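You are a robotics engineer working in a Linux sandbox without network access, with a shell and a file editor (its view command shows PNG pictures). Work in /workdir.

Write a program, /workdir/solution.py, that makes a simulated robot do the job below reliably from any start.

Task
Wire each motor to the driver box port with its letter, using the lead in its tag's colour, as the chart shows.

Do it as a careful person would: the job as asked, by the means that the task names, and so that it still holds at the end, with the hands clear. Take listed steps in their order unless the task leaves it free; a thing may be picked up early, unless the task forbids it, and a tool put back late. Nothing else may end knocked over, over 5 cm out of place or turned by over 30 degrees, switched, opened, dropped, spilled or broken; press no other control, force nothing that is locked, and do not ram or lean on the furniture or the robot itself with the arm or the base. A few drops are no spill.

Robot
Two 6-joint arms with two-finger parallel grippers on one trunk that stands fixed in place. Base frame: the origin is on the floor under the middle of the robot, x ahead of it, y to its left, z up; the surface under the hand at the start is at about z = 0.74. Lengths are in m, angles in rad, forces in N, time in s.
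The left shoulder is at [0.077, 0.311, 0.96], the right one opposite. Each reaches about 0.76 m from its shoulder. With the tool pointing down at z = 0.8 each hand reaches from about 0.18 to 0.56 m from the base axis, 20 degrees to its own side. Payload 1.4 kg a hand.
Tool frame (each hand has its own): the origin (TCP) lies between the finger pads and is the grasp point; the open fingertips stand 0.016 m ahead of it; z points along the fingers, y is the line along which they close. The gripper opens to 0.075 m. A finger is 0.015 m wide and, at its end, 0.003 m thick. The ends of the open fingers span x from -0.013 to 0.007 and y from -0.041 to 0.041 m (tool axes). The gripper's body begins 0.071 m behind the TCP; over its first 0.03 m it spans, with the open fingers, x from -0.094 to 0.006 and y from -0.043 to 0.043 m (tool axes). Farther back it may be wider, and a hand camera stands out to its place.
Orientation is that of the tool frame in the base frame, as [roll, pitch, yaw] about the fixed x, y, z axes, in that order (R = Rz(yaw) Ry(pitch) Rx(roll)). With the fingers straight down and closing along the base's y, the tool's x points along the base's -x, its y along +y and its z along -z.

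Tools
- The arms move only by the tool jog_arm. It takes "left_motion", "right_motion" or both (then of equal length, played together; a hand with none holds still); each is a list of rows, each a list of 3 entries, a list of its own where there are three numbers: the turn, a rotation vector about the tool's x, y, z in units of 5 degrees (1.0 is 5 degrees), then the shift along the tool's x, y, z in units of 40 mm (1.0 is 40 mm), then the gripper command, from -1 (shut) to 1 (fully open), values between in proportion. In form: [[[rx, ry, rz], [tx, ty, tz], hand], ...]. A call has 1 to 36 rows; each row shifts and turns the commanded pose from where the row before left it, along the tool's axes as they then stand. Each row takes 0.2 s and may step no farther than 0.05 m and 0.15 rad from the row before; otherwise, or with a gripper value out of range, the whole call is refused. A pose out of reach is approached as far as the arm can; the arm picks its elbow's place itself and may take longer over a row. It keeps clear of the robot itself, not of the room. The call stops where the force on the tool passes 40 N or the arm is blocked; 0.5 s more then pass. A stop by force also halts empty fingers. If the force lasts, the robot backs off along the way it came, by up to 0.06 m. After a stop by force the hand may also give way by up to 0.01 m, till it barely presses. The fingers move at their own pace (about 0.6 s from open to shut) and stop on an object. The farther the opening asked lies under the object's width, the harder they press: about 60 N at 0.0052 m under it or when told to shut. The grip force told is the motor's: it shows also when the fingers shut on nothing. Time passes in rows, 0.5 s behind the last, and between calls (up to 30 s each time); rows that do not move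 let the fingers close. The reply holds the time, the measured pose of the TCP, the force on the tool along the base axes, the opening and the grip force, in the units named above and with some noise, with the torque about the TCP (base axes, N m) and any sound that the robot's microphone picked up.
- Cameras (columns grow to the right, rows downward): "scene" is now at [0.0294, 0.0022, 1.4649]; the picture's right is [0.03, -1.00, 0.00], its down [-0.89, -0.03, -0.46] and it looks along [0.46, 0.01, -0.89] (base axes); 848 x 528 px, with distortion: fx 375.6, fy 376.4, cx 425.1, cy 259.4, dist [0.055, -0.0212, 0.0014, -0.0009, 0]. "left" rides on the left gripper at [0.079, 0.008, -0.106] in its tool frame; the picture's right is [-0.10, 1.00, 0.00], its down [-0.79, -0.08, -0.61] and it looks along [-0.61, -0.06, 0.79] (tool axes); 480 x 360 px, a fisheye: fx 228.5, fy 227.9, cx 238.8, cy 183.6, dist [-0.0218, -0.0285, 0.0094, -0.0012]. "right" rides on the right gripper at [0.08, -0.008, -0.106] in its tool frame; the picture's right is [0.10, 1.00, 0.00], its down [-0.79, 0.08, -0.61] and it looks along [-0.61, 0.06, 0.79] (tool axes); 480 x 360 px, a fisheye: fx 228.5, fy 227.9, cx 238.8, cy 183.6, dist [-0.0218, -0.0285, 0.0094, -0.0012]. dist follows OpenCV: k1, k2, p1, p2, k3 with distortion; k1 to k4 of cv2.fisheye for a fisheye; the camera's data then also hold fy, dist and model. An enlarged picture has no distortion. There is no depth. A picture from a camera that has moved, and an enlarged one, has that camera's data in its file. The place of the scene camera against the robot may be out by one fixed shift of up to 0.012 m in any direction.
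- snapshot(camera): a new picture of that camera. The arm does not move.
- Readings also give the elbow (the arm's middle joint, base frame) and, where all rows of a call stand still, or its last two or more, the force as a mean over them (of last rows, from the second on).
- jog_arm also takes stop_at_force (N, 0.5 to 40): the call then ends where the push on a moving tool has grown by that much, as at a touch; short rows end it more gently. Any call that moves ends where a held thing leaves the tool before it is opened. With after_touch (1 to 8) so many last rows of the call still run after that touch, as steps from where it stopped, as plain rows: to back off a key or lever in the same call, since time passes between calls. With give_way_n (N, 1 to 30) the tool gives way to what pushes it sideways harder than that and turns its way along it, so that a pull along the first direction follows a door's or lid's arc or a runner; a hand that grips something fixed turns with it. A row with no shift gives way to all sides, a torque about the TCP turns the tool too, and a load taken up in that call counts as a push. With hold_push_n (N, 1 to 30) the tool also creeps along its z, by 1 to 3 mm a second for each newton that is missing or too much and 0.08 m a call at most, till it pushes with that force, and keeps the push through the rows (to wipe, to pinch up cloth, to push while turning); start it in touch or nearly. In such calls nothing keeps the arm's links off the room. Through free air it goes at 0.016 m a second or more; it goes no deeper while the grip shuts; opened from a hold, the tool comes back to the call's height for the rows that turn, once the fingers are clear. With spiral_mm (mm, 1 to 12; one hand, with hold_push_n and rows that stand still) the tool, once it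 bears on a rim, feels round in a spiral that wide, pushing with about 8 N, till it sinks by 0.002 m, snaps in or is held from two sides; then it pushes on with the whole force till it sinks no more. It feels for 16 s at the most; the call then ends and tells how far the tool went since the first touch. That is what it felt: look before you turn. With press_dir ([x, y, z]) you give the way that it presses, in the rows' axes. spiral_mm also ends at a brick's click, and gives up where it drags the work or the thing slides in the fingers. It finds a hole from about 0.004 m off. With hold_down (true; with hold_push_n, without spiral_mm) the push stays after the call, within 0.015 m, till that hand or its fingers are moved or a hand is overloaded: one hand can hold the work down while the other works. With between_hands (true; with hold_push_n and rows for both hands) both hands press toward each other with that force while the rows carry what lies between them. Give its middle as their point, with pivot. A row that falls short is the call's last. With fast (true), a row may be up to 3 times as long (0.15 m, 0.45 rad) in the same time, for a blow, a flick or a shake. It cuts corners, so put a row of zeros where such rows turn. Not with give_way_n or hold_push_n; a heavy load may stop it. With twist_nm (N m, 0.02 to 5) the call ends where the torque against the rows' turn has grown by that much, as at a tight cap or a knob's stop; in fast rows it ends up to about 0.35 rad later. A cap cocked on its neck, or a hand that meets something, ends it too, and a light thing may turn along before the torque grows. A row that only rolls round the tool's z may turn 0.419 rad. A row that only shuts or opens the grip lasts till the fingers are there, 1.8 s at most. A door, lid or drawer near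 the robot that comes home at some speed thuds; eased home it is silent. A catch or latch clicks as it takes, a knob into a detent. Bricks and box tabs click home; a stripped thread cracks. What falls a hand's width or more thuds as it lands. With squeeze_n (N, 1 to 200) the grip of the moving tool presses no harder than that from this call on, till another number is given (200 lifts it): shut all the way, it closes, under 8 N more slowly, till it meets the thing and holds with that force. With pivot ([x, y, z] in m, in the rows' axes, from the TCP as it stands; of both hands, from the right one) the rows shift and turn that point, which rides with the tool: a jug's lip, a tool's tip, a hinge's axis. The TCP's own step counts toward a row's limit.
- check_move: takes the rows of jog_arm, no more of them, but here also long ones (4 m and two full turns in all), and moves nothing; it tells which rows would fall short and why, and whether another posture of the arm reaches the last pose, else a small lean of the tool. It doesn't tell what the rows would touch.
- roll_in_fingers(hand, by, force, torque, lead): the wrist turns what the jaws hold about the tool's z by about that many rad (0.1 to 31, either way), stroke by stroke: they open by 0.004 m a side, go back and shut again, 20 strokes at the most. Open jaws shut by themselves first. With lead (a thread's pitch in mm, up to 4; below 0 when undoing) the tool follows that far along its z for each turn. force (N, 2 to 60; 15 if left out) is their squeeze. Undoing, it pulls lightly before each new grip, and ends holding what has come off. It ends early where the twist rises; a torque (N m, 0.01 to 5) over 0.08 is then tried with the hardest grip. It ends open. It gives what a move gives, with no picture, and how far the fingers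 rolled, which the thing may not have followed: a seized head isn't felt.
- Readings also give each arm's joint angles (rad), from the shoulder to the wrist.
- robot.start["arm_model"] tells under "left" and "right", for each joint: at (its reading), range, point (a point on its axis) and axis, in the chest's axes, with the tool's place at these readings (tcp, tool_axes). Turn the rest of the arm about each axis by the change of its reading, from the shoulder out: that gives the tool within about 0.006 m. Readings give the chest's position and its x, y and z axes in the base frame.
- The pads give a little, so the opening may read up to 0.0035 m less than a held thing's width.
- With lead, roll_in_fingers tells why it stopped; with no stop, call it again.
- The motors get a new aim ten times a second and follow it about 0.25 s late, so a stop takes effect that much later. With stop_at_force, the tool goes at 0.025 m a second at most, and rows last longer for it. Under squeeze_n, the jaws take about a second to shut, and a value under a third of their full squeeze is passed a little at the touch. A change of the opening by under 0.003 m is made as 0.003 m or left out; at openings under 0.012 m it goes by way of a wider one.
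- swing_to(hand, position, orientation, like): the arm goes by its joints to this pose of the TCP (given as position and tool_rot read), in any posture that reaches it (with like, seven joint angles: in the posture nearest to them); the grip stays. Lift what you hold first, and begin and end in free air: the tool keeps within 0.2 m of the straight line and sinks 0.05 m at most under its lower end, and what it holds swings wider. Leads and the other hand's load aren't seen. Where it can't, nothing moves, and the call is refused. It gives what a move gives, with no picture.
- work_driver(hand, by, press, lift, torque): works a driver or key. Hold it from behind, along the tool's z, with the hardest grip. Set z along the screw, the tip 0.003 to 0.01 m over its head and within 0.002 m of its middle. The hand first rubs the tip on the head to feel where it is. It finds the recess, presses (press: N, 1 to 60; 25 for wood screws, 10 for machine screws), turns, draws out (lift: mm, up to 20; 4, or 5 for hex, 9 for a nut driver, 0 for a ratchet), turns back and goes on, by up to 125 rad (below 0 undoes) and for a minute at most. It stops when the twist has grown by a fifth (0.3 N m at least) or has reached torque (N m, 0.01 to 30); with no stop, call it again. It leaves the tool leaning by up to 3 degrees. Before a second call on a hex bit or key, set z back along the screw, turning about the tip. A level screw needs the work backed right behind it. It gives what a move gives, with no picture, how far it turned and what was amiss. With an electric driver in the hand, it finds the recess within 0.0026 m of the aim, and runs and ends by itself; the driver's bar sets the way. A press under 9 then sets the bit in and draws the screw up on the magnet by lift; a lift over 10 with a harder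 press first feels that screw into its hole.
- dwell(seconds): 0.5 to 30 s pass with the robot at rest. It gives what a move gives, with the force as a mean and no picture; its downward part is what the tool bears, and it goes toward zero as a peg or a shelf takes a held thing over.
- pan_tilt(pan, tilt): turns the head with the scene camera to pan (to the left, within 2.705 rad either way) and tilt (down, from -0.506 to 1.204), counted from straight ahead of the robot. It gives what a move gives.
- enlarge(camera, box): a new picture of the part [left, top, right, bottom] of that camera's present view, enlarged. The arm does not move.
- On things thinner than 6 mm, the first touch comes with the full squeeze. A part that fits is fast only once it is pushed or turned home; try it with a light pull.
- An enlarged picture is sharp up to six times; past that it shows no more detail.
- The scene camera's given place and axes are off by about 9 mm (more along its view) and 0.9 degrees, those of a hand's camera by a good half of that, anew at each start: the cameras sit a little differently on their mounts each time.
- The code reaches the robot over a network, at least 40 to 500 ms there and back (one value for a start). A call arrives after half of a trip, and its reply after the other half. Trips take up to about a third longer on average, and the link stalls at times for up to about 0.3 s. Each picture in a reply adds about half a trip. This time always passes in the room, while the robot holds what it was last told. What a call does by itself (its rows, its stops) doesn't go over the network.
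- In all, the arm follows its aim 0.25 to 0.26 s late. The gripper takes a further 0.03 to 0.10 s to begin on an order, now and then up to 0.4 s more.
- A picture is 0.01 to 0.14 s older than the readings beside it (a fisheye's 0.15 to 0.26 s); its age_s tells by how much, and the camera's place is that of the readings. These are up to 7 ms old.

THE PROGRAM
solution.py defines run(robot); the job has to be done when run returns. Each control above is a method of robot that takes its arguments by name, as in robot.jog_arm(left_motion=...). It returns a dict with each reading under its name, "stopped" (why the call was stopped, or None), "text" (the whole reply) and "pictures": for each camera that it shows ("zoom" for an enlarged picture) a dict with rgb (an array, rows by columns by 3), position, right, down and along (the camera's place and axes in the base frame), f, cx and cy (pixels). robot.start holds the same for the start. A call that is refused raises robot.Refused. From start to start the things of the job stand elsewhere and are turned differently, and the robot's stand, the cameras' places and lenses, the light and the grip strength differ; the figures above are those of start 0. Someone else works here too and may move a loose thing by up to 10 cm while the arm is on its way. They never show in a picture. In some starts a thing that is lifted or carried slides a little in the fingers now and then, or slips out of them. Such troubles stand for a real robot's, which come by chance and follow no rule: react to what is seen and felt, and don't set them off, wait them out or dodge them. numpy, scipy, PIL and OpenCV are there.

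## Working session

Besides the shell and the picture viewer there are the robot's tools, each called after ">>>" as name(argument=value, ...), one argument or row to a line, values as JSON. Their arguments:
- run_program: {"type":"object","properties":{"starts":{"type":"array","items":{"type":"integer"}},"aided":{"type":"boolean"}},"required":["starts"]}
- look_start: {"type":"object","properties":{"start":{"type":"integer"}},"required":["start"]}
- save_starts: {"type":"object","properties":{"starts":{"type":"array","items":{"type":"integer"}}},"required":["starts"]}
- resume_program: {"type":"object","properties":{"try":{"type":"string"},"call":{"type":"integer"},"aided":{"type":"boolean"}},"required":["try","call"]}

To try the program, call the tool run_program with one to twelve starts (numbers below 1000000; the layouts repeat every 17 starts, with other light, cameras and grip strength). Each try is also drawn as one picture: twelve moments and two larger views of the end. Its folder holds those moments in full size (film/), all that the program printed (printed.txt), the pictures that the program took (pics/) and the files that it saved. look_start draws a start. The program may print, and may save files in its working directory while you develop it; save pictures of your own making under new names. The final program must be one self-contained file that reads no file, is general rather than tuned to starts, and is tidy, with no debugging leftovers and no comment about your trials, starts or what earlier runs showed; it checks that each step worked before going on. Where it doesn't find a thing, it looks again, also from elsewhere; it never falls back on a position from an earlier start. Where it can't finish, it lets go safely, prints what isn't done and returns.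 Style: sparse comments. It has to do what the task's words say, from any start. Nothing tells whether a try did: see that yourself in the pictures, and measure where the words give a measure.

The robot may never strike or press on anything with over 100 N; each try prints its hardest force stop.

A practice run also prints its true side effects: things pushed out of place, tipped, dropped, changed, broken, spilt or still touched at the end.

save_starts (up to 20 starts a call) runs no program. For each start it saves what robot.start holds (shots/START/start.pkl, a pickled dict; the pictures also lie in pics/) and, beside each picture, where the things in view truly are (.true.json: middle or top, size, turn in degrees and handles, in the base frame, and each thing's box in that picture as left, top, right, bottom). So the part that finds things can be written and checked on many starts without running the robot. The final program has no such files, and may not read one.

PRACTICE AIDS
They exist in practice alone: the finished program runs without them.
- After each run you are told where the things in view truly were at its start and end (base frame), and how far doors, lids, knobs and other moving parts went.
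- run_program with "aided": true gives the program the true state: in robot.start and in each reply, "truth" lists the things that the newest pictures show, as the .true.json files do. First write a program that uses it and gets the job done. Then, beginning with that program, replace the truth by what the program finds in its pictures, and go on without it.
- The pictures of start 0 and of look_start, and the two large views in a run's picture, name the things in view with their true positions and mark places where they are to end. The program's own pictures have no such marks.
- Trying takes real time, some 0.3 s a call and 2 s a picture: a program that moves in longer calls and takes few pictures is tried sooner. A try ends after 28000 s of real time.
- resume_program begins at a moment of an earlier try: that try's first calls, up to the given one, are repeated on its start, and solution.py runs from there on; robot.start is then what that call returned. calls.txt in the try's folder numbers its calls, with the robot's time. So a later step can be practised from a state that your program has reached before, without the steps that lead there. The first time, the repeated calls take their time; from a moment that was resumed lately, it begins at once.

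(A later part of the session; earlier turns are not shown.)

```bash
cd /workdir && cat src/0_head.py src/d_leads.py src/d_scene.py src/f_bench.py
```

```text
"""Wires each motor to the driver box port with its letter, using the lead in its tag's colour."""
import copy
import itertools
from collections import namedtuple
from contextlib import suppress

import cv2
import numpy as np
from scipy.ndimage import gaussian_filter1d
from scipy.sparse.csgraph import connected_components
from scipy.spatial import ConvexHull, cKDTree
from scipy.spatial.transform import Rotation

PIXEL_ORIGIN = 0.5
class Patch:
    """The pixels around a place where a plug may be, for judging poses by the colours they predict."""

    def __init__(self, view, colour, centre):
        self.eye = view.eye
        across = unit(np.cross(centre - view.eye, view.camera[:3, 1]))
        steps = np.arange(-30, 30.1, 1.2) * MM
        points = centre + grid(steps, steps) @ [across, np.cross(unit(centre - view.eye), across)]
        pixels = view.project(points)
        self.rays, self.seen = unit(points - view.eye), view.sees(pixels, 0)
        tint, rgb = sample(view.tint(colour), pixels), sample(view.rgb, pixels)
        pale = np.clip((rgb.min(1) / GREY - 1.0) / 0.3, 0, 1)
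        dark = np.clip((0.8 - rgb.max(1) / GREY) / 0.25, 0, 1)
        self.votes = (2 * np.c_[tint, pale, dark, tint] - 1) * (1, 1.5, 1.5, 0.7) * self.seen[:, None]

    def match(self, plug):
        """The sum of the votes for a plug in that pose, and the share of its pixels that agree."""
        hits = ray_hits([PLUG_BODY, PLUG_NOSE, PLUG_CONE, PLUG_TAIL], apply(inverse(plug), self.eye), self.rays @ plug[:3, :3])
        covered = np.isfinite(hits.min(1)) & self.seen
        votes = self.votes[covered, hits[covered].argmin(1)]
        return float(votes.sum()), float(np.sum(votes > 0) / max(len(votes), 40))


def on_level(view, pixels, z):
    rays = view.rays(pixels)
    return view.eye + rays * ((z - view.eye[2]) / np.minimum(rays[:, 2], -0.02))[:, None]


def thick_spots(view, colour, z):
    """The middles, at height z, of the patches of a colour that are too thick to be cable."""
    mask = ((view.tint(colour) > 0.5) & (view.blocked < 0.01)).astype(np.uint8)
    if not len(rows):
        return np.zeros((0, 3))
    pixels = np.c_[columns, rows]
    size = norm(on_level(view, pixels, z) - view.eye) / view.focal[0]
    width = 2 * int(4.5 * MM / np.median(size)) + 1
    bridged = cv2.morphologyEx(mask, cv2.MORPH_CLOSE, np.ones((width, width), np.uint8)) & (view.blocked > 0.01)
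    filled = cv2.morphologyEx(mask | bridged, cv2.MORPH_CLOSE, np.ones((3, 3), np.uint8))
    cores = np.zeros_like(mask)
    cores[rows, columns] = (cv2.distanceTransform(filled, cv2.DIST_L2, 5)[rows, columns] - 0.5) * size > 3.7 * MM
    cores = cv2.morphologyEx(cores, cv2.MORPH_CLOSE, np.ones((width, width), np.uint8)) & (cores | bridged)
    _, labels, stats, _ = cv2.connectedComponentsWithStats(cores)
    middles = []
    for label in np.argsort(-stats[1:, cv2.CC_STAT_AREA])[:8] + 1:
        core = np.argwhere(labels == label)[:, ::-1]
        middles.append(core.mean(0))
        along = (core - core.mean(0)) @ np.linalg.svd(core - core.mean(0), full_matrices=False)[2][0]
        if np.ptp(along) * norm(on_level(view, core[:1], z) - view.eye) > 0.025 * view.focal[0]:  # two plugs that touch
            middles += [core[along > 0].mean(0), core[along < 0].mean(0)]
    return on_level(view, np.array(middles), z) if middles else np.zeros((0, 3))


def fit_plug(view, colour, guesses, leeway):
    """Refines the guesses that match best; returns the best fit, with its match as agreement."""
    patch = Patch(view, colour, guesses[0][:3, 3])
    model, fits = PlugModel(colour), []
    for guess in sorted(guesses, key=lambda plug: -patch.match(plug)[0])[:3]:
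        across = unit(np.cross(guess[:3, 3] - view.eye, UP))
        steps = np.arange(-5, 5.1, 0.7) * MM
        shifts = grid(steps, steps) @ [across, np.cross(UP, across)]
        guess = best_shift(view, model(apply(inverse(guess), view.eye)), guess, shifts, 0.7 * MM)
        fit = fit_model([view], model, guess, leeway)
        fit.votes, fit.agreement = patch.match(fit.frame)
        fits.append(fit)
    return max(fits, key=lambda fit: fit.votes * (0.5 + fit.share))


def lying_poses(middle, table_z):
    """A plug flat on the table, on its broad or its narrow side, in every direction."""
    return [flat(*middle[:2], table_z + height, yaw) @ pose(turn([roll, 0, 0]))
            for roll, height in ((0, PLUG_BODY[1, 2]), (np.pi / 2, PLUG_BODY[1, 1]))
            for yaw in np.radians(np.arange(0, 360, 12))]


def find_plugs(view, colour, table_z, leeway):
    """The plugs of a colour that lie on the table, the surest first."""
    spots = thick_spots(view, colour, table_z + PLUG_BODY[1, 2])
    fits = [fit_plug(view, colour, lying_poses(spot, table_z), leeway) for spot in spots]
    found = []
    for fit in sorted(fits, key=lambda fit: -fit.agreement - fit.share):
        if fit.agreement > 0.75 and fit.share > 0.5 and all(gap(fit.frame, other.frame)[0] > 0.011 for other in found):
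            found.append(fit)
    return found


def plug_near(view, colour, expected):
    """The plug that lies about as expected, though it may be propped up by its cable; or None."""
    z = expected[2, 3]
    spots = [spot for spot in thick_spots(view, colour, z) if norm(spot - expected[:3, 3]) < 0.035]
    tilts = [pose(Rotation.from_euler("xyz", angles, degrees=True).as_matrix())
             for angles in grid((-25, 0, 25), (-12, 0, 12, 24), (-12, 0, 12))]
    found = []
    for spot in sorted(spots, key=lambda spot: norm(spot - expected[:3, 3]))[:3]:
        level = flat(*spot, heading(expected))
        found.append(fit_plug(view, colour, [level], [0.01] * 3 + [0.08, 0.08, 0.2]))
        if found[-1].share < 0.85 or found[-1].agreement < 0.88:
            found.append(fit_plug(view, colour, [level @ tilt for tilt in tilts], [0.01] * 3 + [0.2] * 3))
    return max((fit for fit in found if fit.share > 0.55 and fit.agreement > 0.7), default=None,
               key=lambda fit: fit.share + fit.agreement - np.dot(gap(fit.frame, expected), (5, 0.2)))


def coloured_points(view, colour, z):
    """Where the view shows a colour, if that lies at height z; about one point in each square millimetre."""
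    rows, columns = np.nonzero((view.tint(colour) > 0.5) & (view.blocked < 0.01))
    if not len(rows):
        return np.zeros((0, 3))
    points = on_level(view, np.c_[columns, rows], z)
    return points[np.unique(np.round(points[:, :2] / MM), axis=0, return_index=True)[1]]


def pieces(points, link=4.5 * MM, least=15):
    """The connected groups of more than so many points."""
    if not len(points):
        return []
    tree = cKDTree(points)
    groups = connected_components(tree.sparse_distance_matrix(tree, link))[1]
    return [points[groups == group] for group in np.flatnonzero(np.bincount(groups) > least)]


def without_specks(points):
    """Drops small lone groups, as come up where two other colours meet."""
    return np.concatenate(pieces(points, 5 * MM, 70) + [points[:0]])


def distances(points, others):
    """How far each point lies from the nearest of others, seen from above."""
    points = np.asarray(points, float)
    if not len(others):
        return np.full(points.shape[:-1], np.inf)
    return cKDTree(np.asarray(others)[:, :2]).query(points[..., :2])[0]


def underpasses(points, over):
    """The places where a cable is broken in the picture because another lies across it."""
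    found = []
    for pair in itertools.combinations(pieces(points), 2):
        ends = np.array([piece[np.argmin(distances(piece, rest))] for piece, rest in (pair, pair[::-1])])
        if norm(ends[0] - ends[1]) < 0.022 and distances(ends.mean(0), over) < 3.5 * MM:
            found.append(ends.mean(0))
    return found


def depths(points, outline):
    """How far each point lies inside the convex hull of outline, seen from above; below 0 outside."""
    sides = ConvexHull(outline[:, :2], qhull_options="QJ").equations
    return -(points[:, :2] @ sides[:, :2].T + sides[:, 2]).max(1)


def strands(points):
    """Frames on the cable's middle line, with x along it, wherever the points form one thin line."""
    if not len(points):
        return []
    tree, found = cKDTree(points), []
    for seed in points[np.unique(np.round(points[:, :2] / (5 * MM)), axis=0, return_index=True)[1]]:
        near = points[tree.query_ball_point(seed, 9 * MM)]
        if len(near) < 18:
            continue
        spread, axes = np.linalg.eigh(np.cov(near[:, :2].T))
        if spread[0] < (2.1 * MM) ** 2 and spread[1] > (4 * MM) ** 2:
            found.append(flat(*near.mean(0), np.arctan2(axes[1, 1], axes[0, 1])))
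    return found
def pixel_box(view, points, margin=0):
    pixels = view.project(points)
    low = np.clip(pixels.min(0) - margin, 0, view.size - 12)
    high = np.clip(pixels.max(0) + margin, low + 12, view.size)
    return [int(round(value)) for value in (*low, *high)]


def top_view(view, image, frame, xs, ys, z):
    """The picture as it would lie on a level plane of frame; rows run along x, columns along y."""
    points = apply(frame, grid(xs, ys, [z]))
    return sample(image, view.project(points).reshape(len(xs), len(ys), 2))


def box_candidates(view, table_z):
    """Places where the picture looks like the lid of the driver box, best first."""
    cell = 2 * MM
    fine = np.ones((320, 680), np.float32)
    for shape in vent_slots() + [top_letter("X", y) for y in PORT_Y]:
        cv2.fillPoly(fine, [np.round((np.array(shape)[:, 1::-1] - BOX[0, 1::-1]) / cell * 8).astype(np.int32)], 0.0)
    lid = cv2.GaussianBlur(cv2.resize(fine, (85, 40), interpolation=cv2.INTER_AREA), (0, 0), 1.1)[1:-1, 1:-1]
    xs, ys = np.arange(0.2, 0.9, cell), np.arange(-0.6, 0.6, cell)
    found = []
    for yaw in np.radians(np.arange(-30, 31, 3)):
        frame = flat(0, 0, table_z, yaw)
        match = cv2.matchTemplate(top_view(view, view.layer("grey"), frame, xs, ys, BOX[1, 2]), lid, cv2.TM_CCOEFF_NORMED)
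        row, column = np.unravel_index(np.argmax(match), match.shape)
        shift = (xs[row] - 1.5 * cell - BOX[0, 0], ys[column] - 1.5 * cell - BOX[0, 1], 0)
        found.append((float(match[row, column]), frame @ pose(at=shift)))
    return [frame for _, frame in sorted(found, key=lambda item: -item[0])]


def letter_scores(views, rig, near, height, y, z):
    """How much a letter that lies flat on the rig looks like each known one (either way of contrast)."""
    middle = apply(rig, (near + height / 2, y, z))
    view = min(views, key=lambda v: norm(v.project(middle) - v.size / 2))
    us, vs = np.linspace(-0.48, 0.48, 41), np.linspace(-0.09, 1.09, 50)
    patch = top_view(view, view.rgb, rig, near + height * vs, y - height * us, z)
    ground = np.median(patch[8:-8, [1, 2, 3, -4, -3, -2]].reshape(-1, 3), 0)
    ink = norm(patch - ground).astype(np.float32)
    scores = {}
    for letter, outline in GLYPHS.items():
        glyph = np.zeros((42, 31), np.float32)
        cv2.fillPoly(glyph, [np.round((np.array(outline) * 0.415 + (15, 0)) * 16).astype(np.int32)], 1.0, shift=4)
        scores[letter] = float(cv2.matchTemplate(ink, cv2.GaussianBlur(glyph, (0, 0), 1.3), cv2.TM_CCOEFF_NORMED).max())
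    return scores, ground


def best_order(scores, names):
    return max(itertools.permutations(names), key=lambda order: sum(row[name] for row, name in zip(scores, order)))


def read_labels(views, rig):
    """The ports' letters, and the letter and colour of each motor's tag, from left to right."""
    ports = [letter_scores(views, rig, 5.5 * MM, 21.7 * MM, y, BOX[1, 2])[0] for y in PORT_Y]
    tags = [letter_scores(views, rig, 1.4 * MM, 9.3 * MM, y, TAG_Z) for y in MOTOR_Y]
    tints = [{colour: colour_strength(ground, colour) / ground.max() for colour in COLOURS} for _, ground in tags]
    return best_order(ports, GLYPHS), best_order([scores for scores, _ in tags], GLYPHS), best_order(tints, COLOURS)
TABLE_Z = 0.74
HEAD_POSES = ((0.0, 1.03), (0.25, 0.95), (-0.25, 0.95), (0.0, 0.8))
TABLE_HALVES = [grid((-0.3, 0.32), ys, [0]) for ys in ((-0.06, 0.66), (-0.66, 0.06))]


class Lead:
    """One connection to make: its two sockets, by their y on the rig, and what was last seen of its lead."""

    def __init__(self, colour, letter, motor, port):
        self.colour, self.letter, self.motor, self.port = colour, letter, motor, port
        self.snapped, self.seated, self.stuck = set(), [], []
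        self.plugs, self.points = [], np.zeros((0, 3))
        self.changes_side = None
        self.moves = self.misses = self.asides = self.untangles = 0

    @property
    def empty(self):
        return [y for y in sorted((self.motor, self.port), reverse=True) if y not in self.seated]


class Bench:
    """The table as the head camera shows it. The rig's place in that picture defines the true frame."""

    def __init__(self, robot):
        self.robot = robot
        self.rig, self.leads = None, []
        self.head_turns = 0

    def picture(self, points=None):
        if points is None:
            view = View(self.robot.snapshot(camera="scene")["pictures"]["scene"])
        else:
            view = View(self.robot.enlarge(camera="scene", box=pixel_box(self.lens, points))["pictures"]["zoom"])
        view.camera = self.correction @ view.camera
        return view

    def find_rig(self, pan, tilt):
        self.robot.pan_tilt(pan=pan, tilt=tilt)
        self.correction = np.eye(4)
        self.lens = self.picture()
        leeway = [0.02] * 5 + [0.05]
        guess = box_candidates(self.lens, TABLE_Z)[0]
        view = self.picture(apply(guess, grid((-0.03, 0.1), (-0.28, 0.28), (0, 0.07))))
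        fit = fit_model([view], RigModel(), guess, leeway)
        ports, motors, colours = read_labels([view], fit.frame)
        model = RigModel(ports)
        fit = fit_model([view], model, fit.frame, leeway)
        note('rig', show(fit.frame), '%.2f %d' % (fit.share, fit.support), ports, motors, colours)  #D
        if fit.share < 0.55:
            return False
        if self.rig is None:
            self.rig, self.model = flat(*fit.frame[:2, 3], TABLE_Z, heading(fit.frame)), model
            self.leads = [Lead(colour, letter, y, PORT_Y[ports.index(letter)])
                          for colour, letter, y in zip(colours, motors, MOTOR_Y)]
        self.correction = self.rig @ inverse(fit.frame)
        self.lens.camera = self.correction @ self.lens.camera
        return True

    def look_anew(self):
        """Turns the head to its next pose that shows the rig."""
        for _ in HEAD_POSES:
            self.head_turns += 1
            if self.find_rig(*HEAD_POSES[(self.head_turns - 1) % len(HEAD_POSES)]):
                return True
        return False

    def seat(self, y):
        return self.rig @ pose(at=(-PLUG_BODY[1, 0], y, SOCKET_Z))

    def local(self, points):
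        return apply(inverse(self.rig), points)

    def solids(self):
        """Boxes in the rig's frame: the rig and the plugs that sit in it, with the start of their cables."""
        stub = np.array([(-50, -8, 25), (0, 8, 42)]) * MM
        return np.array(list(RIG_SOLIDS) + [at_y(stub, y) for lead in self.leads for y in lead.seated + lead.stuck])

    def hide_rig(self, view):
        for solid in self.solids():
            block(view, apply(self.rig, corners(solid)), 1.5 * MM)

    def hide_chart(self, view):
        """Blocks the large pale things in the view; returns the part of the table that they cover."""
        pale = ((view.layer("white") > 1.3 * GREY) & (view.blocked < 0.01)).astype(np.uint8)
        pale = cv2.morphologyEx(pale, cv2.MORPH_CLOSE, np.ones((17, 17), np.uint8))
        pale = cv2.morphologyEx(pale, cv2.MORPH_OPEN, np.ones((19, 19), np.uint8))
        view.blocked[cv2.dilate(pale, np.ones((5, 5), np.uint8)) > 0] = 1
        rows, columns = np.nonzero(pale[::5, ::5])
        points = on_level(view, 5 * np.c_[columns, rows], TABLE_Z) if len(rows) else np.zeros((0, 3))
        return points[self.local(points)[:, 0] > BOX[1, 0] - 0.02]

    def survey(self):
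        self.views = [self.picture(apply(self.rig, half)) for half in TABLE_HALVES]
        for lead in self.leads:
            taken = [y for y in (lead.motor, lead.port) if self.shows_plug(lead.colour, self.seat(y))]
            home = [y for y in taken if self.shortfall(lead.colour, y) < (2.0 if y in lead.snapped else 1.4) * MM]
            if len(home) > len(lead.seated):
                lead.moves = 0
            lead.seated, lead.stuck = home, [y for y in taken if y not in home]
        for view in self.views:
            self.hide_rig(view)
        self.chart = cKDTree(np.concatenate([self.hide_chart(view) for view in self.views])[:, :2])
        for lead in self.leads:
            points = np.concatenate([coloured_points(view.only(lead.colour), lead.colour, TABLE_Z + CABLE_RADIUS)
                                     for view in self.views])
            lead.points, lead.plugs = without_specks(points[self.local(points)[:, 0] < 0.3]), []

    def view_of(self, frame):
        return min(self.views, key=lambda view: norm(view.project(frame[:3, 3]) - view.size / 2))

    def shows_plug(self, colour, plug):
        view = self.view_of(plug)
        top = apply(plug, grid(np.arange(-9, 8, 2) * MM, (-4 * MM, 0, 4 * MM), [PLUG_BODY[1, 2]]))
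        share = sample(view.tint(colour), view.project(top)).mean()
        if 0.2 < share < 0.9: note('seated?', colour, share)  #D
        return share > 0.5

    def shortfall(self, colour, y):
        """How far a plug that sits in its socket stands short of home."""
        view = self.view_of(self.seat(y))
        rig = fit_model([view], self.model, self.rig, [0.002] * 3 + [0.005] * 3, stages=(1.4, 1)).frame
        seat = rig @ inverse(self.rig) @ self.seat(y)
        fit = fit_plug(view.only(colour), colour, [seat @ pose(at=(-2 * MM, 0, 0))], [0.005, 0.003, 0.0003, 0.02, 0.02, 0.15])
        if (inverse(seat) @ fit.frame)[0, 3] < -1.4 * MM: note('short', colour, y, show(inverse(seat) @ fit.frame), fit.share)  #D
        return -(inverse(seat) @ fit.frame)[0, 3]

    def find_plugs(self, lead):
        leeway = [0.01, 0.01, 0.0005, 0.02, 0.02, 0.2]
        fits = [fit for view in self.views for fit in find_plugs(view.only(lead.colour), lead.colour, TABLE_Z, leeway)]
        lead.plugs = []
        for fit in sorted(fits, key=lambda fit: -fit.votes):
            if len(lead.plugs) < len(lead.empty) and all(gap(fit.frame, plug)[0] > 0.011 for plug in lead.plugs):
                lead.plugs.append(flat(*fit.frame[:2, 3], TABLE_Z + PLUG_BODY[1, 2], heading(fit.frame)))
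                note('plug', lead.colour, show(inverse(self.rig) @ fit.frame), '%.2f %.2f' % (fit.share, fit.agreement))  #D

    def others(self, lead):
        return np.concatenate([other.points for other in self.leads if other is not lead])

    def distance_to_rig(self, points):
        solids, local = self.solids(), self.local(points)[:, None]
        return norm(np.maximum(np.maximum(solids[:, 0] - local, local - solids[:, 1]), 0)).min(1)

    def clearance(self, points):
        """How near each point comes to the rig, its plugs or the chart."""
        return np.minimum(self.distance_to_rig(points), self.chart.query(points[:, :2])[0] - 0.008)

    def hides(self, points, eye):
        return hidden_by(self.solids(), self.local(points), self.local(eye), -3 * MM).any()
```

```bash
cd /workdir && cat src/e_hand.py
```

```text
JOINTS = [0, 1, 3, 4, 5, 6]
STIFFNESS = np.array([80.0, 80.0, 80.0, 10.0, 10.0, 10.0])  # N m per rad
DOWNWARD = np.diag([-1.0, 1.0, -1.0])


class Setback(Exception):
    """A step did not go as planned, so the scene has to be looked at anew."""


def leaning(yaw, lean):
    """The tool pointing down and forward by lean, with its camera behind it."""
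    return turn([0, 0, yaw]) @ turn([0, -lean, 0]) @ DOWNWARD


def lifted(frame, height):
    return pose(at=(0, 0, height)) @ frame


def between(start, end, share):
    rot = start[:3, :3] @ turn(share * turn_of(start[:3, :3].T @ end[:3, :3]))
    return pose(rot, start[:3, 3] + share * (end[:3, 3] - start[:3, 3]))


def gap(start, end):
    return norm(end[:3, 3] - start[:3, 3]), norm(turn_of(start[:3, :3].T @ end[:3, :3]))


class Arm:
    def __init__(self, start, side):
        model = start["arm_model"][side]
        chest = pose(np.array(start["chest axes"]).T, start["chest position"])
        self.home = np.array(model["at"])[JOINTS]
        self.limits = np.array(model["range"])[JOINTS]
        self.points = apply(chest, np.array(model["point"])[JOINTS])
        self.axes = unit(np.array(model["axis"])[JOINTS] @ chest[:3, :3].T)
        self.tool = chest @ pose(turn(turn_of(np.array(model["tool_axes"]).T)), model["tcp"])

    def forward(self, angles):
        frame, points, axes = np.eye(4), [], []
        for point, axis, rot in zip(self.points, self.axes, turn(self.axes * (angles - self.home)[:, None])):
            points.append(apply(frame, point))
            axes.append(frame[:3, :3] @ axis)
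            frame = frame @ pose(rot, point - rot @ point)
        return frame @ self.tool, np.array(points), np.array(axes)

    def solve(self, target, angles=None):
        """Joint angles for a tool pose, or None where it is out of reach."""
        if angles is None:
            toward = target[:2, 3] - self.points[0, :2]
            swing = np.arctan2(toward[1], toward[0]) * self.axes[0, 2]
            angles = np.array([swing, 0.6, 1.8, 0.4, 1.57, 0.0])
        for _ in range(25):
            frame, points, axes = self.forward(angles)
            miss = np.r_[target[:3, 3] - frame[:3, 3], 0.3 * turn_of(target[:3, :3] @ frame[:3, :3].T)]
            if norm(miss) < 2e-5:
                return angles
            jacobian = np.r_[np.cross(axes, frame[:3, 3] - points).T, 0.3 * axes.T]
            change = jacobian.T @ np.linalg.solve(jacobian @ jacobian.T + 1e-5 * np.eye(6), miss)
            angles = np.clip(angles + change * min(1.0, 0.6 / np.abs(change).max()), *self.limits.T)
        return None

    def ease(self, target):
        """How far (rad) the pose keeps from the joints' ends and a stretched elbow; below 0 out of reach."""
        angles = self.solve(target)
        if angles is None:
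            return -1.0
        room = np.minimum(angles - self.limits[:, 0], self.limits[:, 1] - angles)
        return float(min(3 * room.min(), angles[2] - 0.35))


class Hand:
    """One arm. Poses given to it are true ones; its readings are off by offset and skew."""

    def __init__(self, robot, side):
        self.robot, self.side = robot, side
        self.sign = 1 if side == "left" else -1
        self.arm = Arm(robot.start, side)
        self.read(robot.start)
        self.aim = self.sensed.copy()
        self.order = min(self.opening, FULL_OPENING)
        self.camera = inverse(self.sensed) @ camera_pose(robot.start["pictures"][side])
        self.offset, self.skew, self.lag = np.zeros(3), np.eye(3), np.zeros(3)
        self.held, self.strayed = None, False
        self.rest = pose(leaning(0, 0.3), (0.2, self.sign * 0.53, 1.0))
        self.gate = pose(leaning(0, 0.2), (0.37, self.sign * 0.33, 0.94))
        self.lens = View(robot.start["pictures"][side])

    def read(self, reply):
        self.reply = reply
        rot = Rotation.from_euler("xyz", reply[self.side + "_tool_rot"]).as_matrix()
        self.sensed = pose(rot, reply[self.side + "_position"])
        self.opening = reply[self.side + "_gripper_width"]

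    @property
    def tool(self):
        return pose(self.sensed[:3, :3] @ self.skew, self.sensed[:3, 3] + self.offset)

    def as_read(self, tool):
        return pose(tool[:3, :3] @ self.skew.T, tool[:3, 3] - self.offset)

    def learn(self, tool):
        """Takes in the tool's true pose as a picture showed it."""
        self.skew = self.sensed[:3, :3].T @ tool[:3, :3]
        self.offset = tool[:3, 3] - self.sensed[:3, 3]

    def rows(self, aims):
        grip = float(np.clip(2 * self.order / FULL_OPENING - 1, -1, 1))
        steps = [inverse(start) @ end for start, end in zip([self.aim] + aims, aims)]
        return {self.side + "_motion": [[(turn_of(step[:3, :3]) / np.radians(5)).tolist(), (step[:3, 3] / 0.04).tolist(), grip]
                                        for step in steps]}

    def jog(self, aims, may_stop=False):
        """Plays a row for each aim, or several where one would be too long; returns what was heard."""
        steps, heard = [], ""
        for start, aim in zip([self.aim] + aims, aims):
            count = max(1, int(np.ceil(np.max(np.divide(gap(start, aim), (0.049, 0.145))))))
            steps += [between(start, aim, (i + 1) / count) for i in range(count)]
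        for first in range(0, len(steps), 36):
            batch = steps[first:first + 36]
            reply = self.robot.jog_arm(**self.rows(batch))
            self.read(reply)
            self.aim, heard = batch[-1], heard + str(reply.get("heard", ""))
            if reply["stopped"] or "out of reach" in reply["text"]:
                self.read(self.robot.dwell(seconds=0.6))
                self.aim, self.lag, self.strayed = self.sensed, np.zeros(3), True
                if may_stop:
                    break
                raise Setback(f"the {self.side} arm did not get there: {reply['stopped'] or 'out of reach'}")
        return heard

    def round_body(self, tool):
        """The stops between the hand's rest and a pose that keep the arm off the trunk."""
        return [self.gate] if self.sign * tool[1, 3] < 0.3 else []

    def could_go(self, *tools):
        """Asks the robot whether the hand can go from rest through these poses and back."""
        aims = [self.as_read(tool) for tool in (*self.round_body(tools[0]), *tools, *self.round_body(tools[-1]), self.rest)]
        try:
            return "fall short" not in self.robot.check_move(**self.rows(aims))["text"]
        except self.robot.Refused:
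            return False

    def park(self):
        if gap(self.sensed, self.rest)[0] > 0.05:
            with suppress(Setback):
                self.move(lifted(self.tool, max(0.0, TABLE_Z + 0.1 - self.tool[2, 3])), *self.round_body(self.tool), self.rest)
        if self.strayed:
            self.read(self.robot.swing_to(hand=self.side, position=self.rest[:3, 3].tolist(),
                                          orientation=Rotation.from_matrix(self.rest[:3, :3]).as_euler("xyz").tolist(),
                                          like=np.insert(self.arm.solve(self.rest), 2, 0).tolist()))
            self.strayed = bool(self.reply["stopped"])
            self.aim = self.sensed if self.strayed else self.rest

    def move(self, *tools, speed=0.24, may_stop=False):
        """Goes through true tool poses on straight lines, starting and ending gently."""
        stops = [self.aim] + [self.as_read(tool) for tool in tools]
        lengths = [max(shift / (0.2 * speed), angle / min(0.14, 0.8 * speed), 1e-6)
                   for shift, angle in itertools.starmap(gap, zip(stops, stops[1:]))]
        marks = np.r_[0, np.cumsum(lengths)]
        count = int(np.ceil(marks[-1] + (1.5 if marks[-1] > 1 else 0)))
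        pace = np.minimum(np.minimum(np.arange(count), np.arange(count)[::-1]) * 0.4 + 0.45, 1)
        aims = []
        for mark in np.cumsum(pace) / pace.sum() * marks[-1]:
            leg = min(np.searchsorted(marks, mark), len(lengths)) - 1
            aims.append(between(stops[leg], stops[leg + 1], (mark - marks[leg]) / lengths[leg]))
        self.lag = np.zeros(3)
        self.jog(aims, may_stop)
        if self.strayed:  # after a stop, only a rest in free air tells where the command lies
            self.aim = self.sensed

    def creep(self, tool, tolerance=np.inf):
        """A short step, with the command led by as much as the soft joints have stayed behind."""
        for _ in range(4):
            goal = pose(at=self.lag) @ self.as_read(tool)
            count = int(gap(self.aim, goal)[0] / 0.008) + 1
            self.jog([between(self.aim, goal, (i + 1) / count) for i in range(count)])
            miss = tool[:3, 3] - self.tool[:3, 3]
            self.lag = np.clip(self.lag + 0.75 * miss, -0.012, 0.012)
            if norm(miss) < tolerance:
                break

    def pressing(self, tool, force, point):
        """The aim at which the joints, bent by a force at point, leave the tool in its pose."""
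        angles = self.arm.solve(self.as_read(tool))
        if angles is None:
            raise Setback("the socket is out of reach")
        _, points, axes = self.arm.forward(angles)
        torques = np.cross(axes, point - self.offset - points) @ force
        return pose(at=self.lag) @ self.arm.forward(angles + torques / STIFFNESS)[0]

    def set_opening(self, opening):
        self.order = opening
        self.jog([self.aim], may_stop=True)

    def can_reach(self, *tools):
        return all(self.arm.ease(self.as_read(tool)) > 0.12 for tool in tools)

    def view(self, picture):
        view = View(picture, self.tool @ self.camera)
        for hull in hand_hulls(self.opening):
            block(view, apply(self.tool, hull), 0.8 * MM)
        return view

    def look(self):
        return self.view(self.robot.snapshot(camera=self.side)["pictures"][self.side])

    def look_closely(self, point, half_width):
        self.lens.camera = self.tool @ self.camera
        middle = np.clip(self.lens.project(point), 60, self.lens.size - 60)
        half = np.clip(half_width * self.lens.focal[0] / norm(point - self.lens.eye), 30, 120)
        box = np.r_[np.maximum(middle - half, 0), np.minimum(middle + half, self.lens.size)]
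        return self.view(self.robot.enlarge(camera=self.side, box=[int(v) for v in box])["pictures"]["zoom"])

    def find_fingers(self):
        """Corrects the camera's place on the tool from where it sees the fingertips."""
        view = self.look_closely(apply(self.tool, APEX), self.opening / 2 + 0.025)
        view.camera, view.blocked = self.camera, 0 * view.blocked
        parts = [(finger_edges(self.opening), "grey")]
        toward = unit(APEX - view.eye)
        across = unit(np.cross(toward, FRONT))
        shifts = grid(np.arange(-20, 21, 2), np.arange(-13, 14), np.arange(-13, 14)) * MM
        frame = best_shift(view, parts, np.eye(4), shifts @ [toward, across, np.cross(toward, across)], 0.7 * MM)
        fit = fit_model([view], lambda eye: parts, frame, [0.01] * 3 + [0.004] * 3, stages=(2, 1.4, 1, 1))
        if fit.share > 0.7:
            self.camera = inverse(fit.frame) @ self.camera
        return fit.share > 0.7
```

View /workdir/start0/pics/000_scene.png

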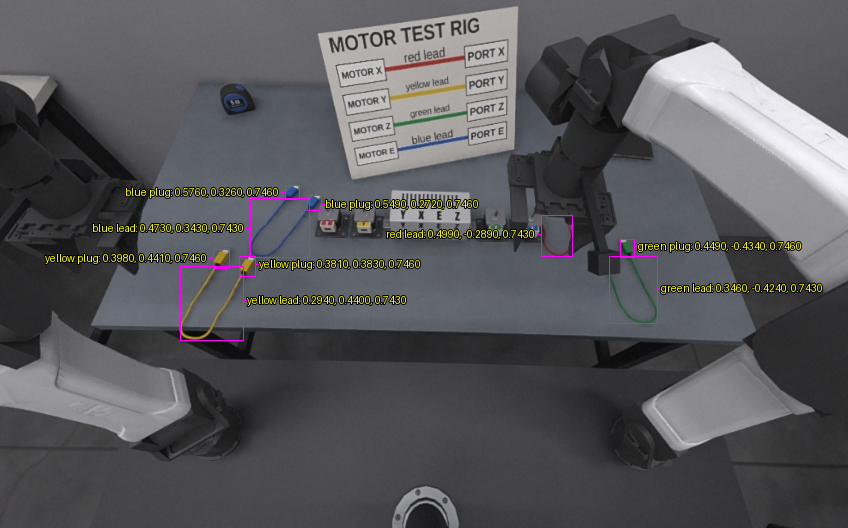

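```bash
cd /workdir && cat exp/t34.py; diff tmp/src_030/g_plan.py src/g_plan.py | head -120; grep -n "def urgency" -A14 tmp/src_030/h_job.py
```

```text
exec(open('/workdir/exp/offline.py').read())
import re,os
note=lambda *a:None
# t34.py PATTERN run... : state at the checkpoint before the first log line matching PATTERN
pat=sys.argv[1]; ims=[]
for run in sys.argv[2:]:
    ck=None; hit=None
    for l in open(f'/workdir/runs/{run}/log.txt'):
        if 'CHECKPOINT' in l: ck=int(l[1:].split()[0])
        if re.search(pat,l): hit=ck; break
    if hit is None: continue
    J=job_at(run,hit)
    for l in J.bench.leads: l.plugs=[]
    im=np.ascontiguousarray(draw(J,size=2)[120:280,int(os.environ.get("X0",190)):int(os.environ.get("X0",190))+280]); cv2.putText(im,run[:3]+run[9:]+':%d'%hit,(3,12),0,0.45,(0,0,0)); ims.append(im)
tile(ims,'tmp/a.png',5)
3a4
> SPREAD = 0.18  # a lead opens about this far before its other plug is dragged along
117c118,119
<         spots = grid((LANE, LANE - 0.025), wanted + np.arange(-0.2, 0.061, 0.02) * side, np.radians([45, 25, 0, -25, -50]) * side)
---
>         spots = grid(LANE + np.array([0, 0.015, -0.025]), wanted + np.arange(-0.2, 0.061, 0.02) * side,
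>                      np.radians([45, 25, 0, -25, -45]))
120c122,123
<         taken = np.concatenate([bench.others(lead)] + [apply(other, along) for other in plugs if other is not plug])
---
>         mates = [other for other in plugs if other is not plug]
>         taken = np.concatenate([bench.others(lead)] + [apply(other, along) for other in mates])
122,123c125,126
<         swing = side * np.radians(45) * np.clip(abs(wanted - start) / 0.25, 0, 1) * (len(plugs) > 1)
<         costs = (np.abs(spots[:, 1] - wanted) + 0.06 * np.abs(spots[:, 2] - swing) + 0.5 * (LANE - spots[:, 0])
---
>         swing = sum(np.radians(45) * np.clip((wanted - bench.local(other[:3, 3])[1]) / 0.25, -1, 1) for other in mates)
>         costs = (np.abs(spots[:, 1] - wanted) + 0.06 * np.abs(spots[:, 2] - swing) + 0.5 * np.abs(LANE - spots[:, 0])
130c133
<                 ways.append(first + via + [lifted(place, 0.04), place])
---
>                 ways.append(first + via + [lifted(place, 0.04), lifted(place, 0.015), place])
190a194,207
>     def advance(self, lead, plugs, front, rear, wanted):
>         """Brings the front plug toward wanted; where the rear one would be dragged into a cable, that goes first."""
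>         ahead, behind = self.bench.local(np.array([front[:3, 3], rear[:3, 3]]))[:, 1]
>         x, y, _ = self.bench.local(self.bench.others(lead)).T
>         side = np.sign(wanted - ahead)
>         to_cables = side * (y[(x > -0.1) & (x < 0) & (np.abs(y) < RIG_END + 0.02)] - behind)
>         stop = behind + side * (SPREAD + max(0.0, to_cables[to_cables > 0.01].min(initial=1) - 0.04))
>         if side * (stop - wanted) > -0.02:
>             return self.lay_down(lead, plugs, front, wanted, CARRYING_LEANS)
>         if side * (stop - ahead) > 0.07:
>             return self.lay_down(lead, plugs, front, stop, CARRYING_LEANS)
>         return (self.lay_down(lead, plugs, rear, ahead - 0.06 * side, CARRYING_LEANS)
>                 or self.lay_down(lead, plugs, front, wanted, CARRYING_LEANS))
> 
198c215
<             return self.lay_down(lead, plugs, pairs[lead.motor], y + 0.06 * side, leans)
---
>             return self.advance(lead, plugs, pairs[lead.motor], pairs[y], y + 0.06 * side)
223c240
<                     cost = abs(span - wanted) + 4 * max(0.0, 0.028 - free) + 0.001 * lean + 0.02 * askew
---
>                     cost = abs(span - wanted) + 8 * max(0.0, 0.028 - free) + 0.001 * lean + 0.02 * askew
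295d311
<         swept = np.r_[lead.points, apply(bench.rig, [(-0.1, np.sign(y) * 0.2, 0)])]
297c313,316
<             swept = np.r_[swept, apply(move.move, lead.points)]
---
>             later = apply(move.move, lead.points)
>         else:
>             later = [lead.points.mean(0) + self.to_lane(lead.plugs, move.plug)[-1][:3, 3] - move.plug[:3, 3]]
>         swept = np.r_[lead.points, later, apply(bench.rig, [(-0.1, np.sign(y) * 0.2, 0)])]
263:    def urgency(self, lead):
264-        """Orders the leads so that no loose plug is covered by another's cable.
265-
266-        Those that change sides go to their ports first, then to their motors. A lead that has got into the lane
267-        before the sockets is dealt with before others are drawn over it.
268-        """
269-        x, y, _ = self.bench.local(lead.points).T
270-        in_lane = np.sum((x < 0) & (np.abs(y) < RIG_END - 0.05)) > 0.3 * len(x)
271-        if lead.changes_side is None and len(y):
272-            lead.changes_side = np.median(y) * lead.motor < 0
273-        if lead.changes_side:
274-            stage = 4 if lead.seated else 1 if in_lane else 3
275-        else:
276-            stage = 0 if lead.seated else 2 if in_lane else 5
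277-        return lead.moves // 8, not lead.stuck, stage
```

```bash
cd /workdir && sed -n 277,285p tmp/src_030/h_job.py; ls runs | tr '\n' ' ' | cut -c1-1500; echo; grep -h "CARRY" runs/030_start102/log.txt | cut -c1-150 | head -14; cat exp/offline.py | head -60
```

```text
        return lead.moves // 8, not lead.stuck, stage

    def clear_away(self):
        """Leaves both hands empty and out of the head camera's way."""
        for hand in self.hands:
            if hand.held is not None:
                with suppress(Setback):
                    self.put_down(hand)
            if hand.held is not None:
002_start7 003_start7 004_start7 005_start7 006_start7 007_start0 007_start1 007_start10 007_start14 007_start15 007_start2 007_start3 007_start4 007_start5 007_start6 007_start8 007_start9 008_start7 009_start7 010_start7 011_start7 012_start7 013_start7 014_start7 015_start7 016_start7 017_start10 017_start7 018_start7 019_start2 019_start7 020_start0 020_start1 020_start2 020_start3 020_start4 020_start5 021_start2 022_start2 023_start1 023_start10 023_start15 023_start16 023_start2 023_start4 023_start5 023_start6 023_start9 024_start2 025_start2 026_start2 027_start0 027_start1 027_start10 027_start11 027_start12 027_start13 027_start14 027_start15 027_start16 027_start2 027_start6 027_start8 028_start20 028_start21 028_start22 028_start23 028_start24 028_start26 028_start27 028_start28 028_start30 028_start32 028_start33 028_start40 029_start15 029_start23 029_start32 029_start40 029_start49 029_start6 030_start102 030_start103 030_start104 030_start105 030_start108 030_start110 030_start112 030_start115 030_start117 030_start118 030_start125 030_start134 031_start204 031_start206 031_start208 031_start210 031_start213 031_start214 031_start217 031_start218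 031_start219 031_start220 031_start227 031_start231 

[32 41s] CARRY red right None [  13.4 -272.9    6.5] [ 0.   0.  -0.5] [  13.4 -272.9   36.5] [ 0.   0.  -0.5] [  -8.7 -286.    41.5] [ 0.   0.  -0.5] 
[65 74s] CARRY red right 0.019 [ -64.3 -168.     6.5] [  0.    0.  -45.3] [ -64.3 -168.    36.5] [  0.    0.  -45.3] [-80.  -1.  55.] [0. 0. 0.] [-58.
[100 109s] CARRY blue left None [ 89.2 272.3   6.5] [  0.    0.  -25.8] [ 89.2 272.3  36.5] [  0.    0.  -25.8] [ 44.  286.   41.5] [  0.    0.  -25.8
[116 130s] CARRY blue left -0.019 [-36.9 122.3   6.5] [ 0.   0.  15.3] [-36.9 122.3  36.5] [ 0.   0.  15.3] [-80.   1.  55.] [0. 0. 0.] [-58. -19.  36
[173 178s] CARRY red left 0.22 [-62.9 103.9   6.5] [ 0.   0.  23.4] [-62.9 103.9  36.5] [ 0.   0.  23.4] [-80. 200.  55.] [0. 0. 0.] [-58. 220.  36.] 
[209 220s] CARRY blue right -0.22 [-63.1 -91.2   6.5] [ 0.   0.  -5.5] [-63.1 -91.2  36.5] [ 0.   0.  -5.5] [ -80. -200.   55.] [0. 0. 0.] [ -58. -220
[249 254s] CARRY yellow left 0.057 [-149.8  286.8    6.5] [  0.    0.  -64.6] [-149.8  286.8   36.5] [  0.    0.  -64.6] [-80.  77.  55.] [0. 0. 0.] [
[305 311s] CARRY yellow left 0.14200000000000002 [-120.3  241.7    6.5] [ 0.  0. 65.] [-120.3  241.7   36.5] [ 0.  0. 65.] [-80. 162.  55.] [0. 0. 0.]
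[344 347s] CARRY green right -0.057 [ -22.7 -375.8    6.5] [ 0.   0.  10.8] [ -22.7 -375.8   36.5] [ 0.   0.  10.8] [ -33.9 -375.8   41.5] [ 0.   0.  
[376 378s] CARRY green right -0.14200000000000002 [-115.4 -245.8    6.5] [  0.    0.  -64.2] [-115.4 -245.8   36.5] [  0.    0.  -64.2] [ -80. -162.  
# offline helpers: load a checkpointed job with its survey pictures
exec(open('/workdir/exp/lib.py').read())
def note(*a): print(*a)
def show(T): return '%s %s'%((T[:3,3]*1000).round(0),eul(T).round(0))
src=open('/workdir/exp/dbg.py').read()
exec(src[src.index('def thaw'):src.index('def checkpoint')])
def picture(run,n,R=None):
    R=R or replies(run); x=[x for x in R if x[0]==n][0]
    (k,p),=x[3]['cams'].items(); p=dict(p); p['rgb']=cv2.imread(glob.glob(f'/workdir/runs/{run}/p/{n:04d}_*')[0])[...,::-1]; return p
class Replay:
    def __init__(self,run,n): self.run,self.n,self.R=run,n,replies(run)
    Refused=KeyError
    def check_move(self,**k): return {'text':'every row is in reach'}
    def enlarge(self,camera,box): self.n+=1; return {'pictures':{'zoom':picture(self.run,self.n,self.R)}}
    def snapshot(self,camera): self.n+=1; return {'pictures':{camera:picture(self.run,self.n,self.R)}}
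def job_at(run,n):
    J=thaw(pickle.load(open(f'/workdir/runs/{run}/ck/{n}.pkl','rb')),Replay(run,n-2),{})
    for l in J.bench.leads:
        for k,v in dict(snapped=l.__dict__.get('latched',set()),stuck=[],moves=0,misses=0,asides=0,untangles=0).items(): l.__dict__.setdefault(k,v)
    for h in J.hands: h.__dict__.setdefault('gate',pose(leaning(0, 0.2), (0.37, h.sign * 0.33, 0.94)))
    for h in J.hands: h.__dict__.setdefault('rest',pose(leaning(0, 0.3), (0.2, h.sign * 0.53, 1.0)))
    return J
RGB={'red':(220,0,0),'yellow':(200,170,0),'green':(0,160,0),'blue':(0,60,230)}
def draw(J,ways=(),size=1.5):
    b=J.bench; im=np.full((int(620/size),int(1320/size),3),255,'u1')
    def P(p): x,y,_=b.local(p); return (int((0.66-y)*1000/size),int((0.32-x)*1000/size))
    for p in b.chart.data: cv2.circle(im,P(np.r_[p,0.74]),1,(200,200,200))
    for s in b.solids(): cv2.rectangle(im,P(apply(b.rig,s[0])),P(apply(b.rig,s[1])),(0,0,0))
    cv2.line(im,P(apply(b.rig,(-.22,-1,0))),P(apply(b.rig,(-.22,1,0))),(150,150,150))
    for l in b.leads:
        for p in l.points: cv2.circle(im,P(p),0,RGB[l.colour])
        for T in l.plugs: cv2.arrowedLine(im,P(apply(T,(-.02,0,0))),P(apply(T,(.03,0,0))),(0,0,0))
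    for way in ways:
        cv2.polylines(im,[np.array([P(T[:3,3]) for T in way])],False,(255,0,255))
        for T in way: cv2.line(im,P(T[:3,3]),P(apply(T,(-.02,0,0))),(0,180,180))
    return im
```

```bash
cd /workdir && R=$(ls runs | grep -E "^(028|029|030)_"); python3 exp/t34.py 'CARRY blue \w+ -0.019' $R > /dev/null 2>&1; python3 -c "
from PIL import Image; print(Image.open('tmp/a.png').size)"
```

```text
(1400, 960)
```

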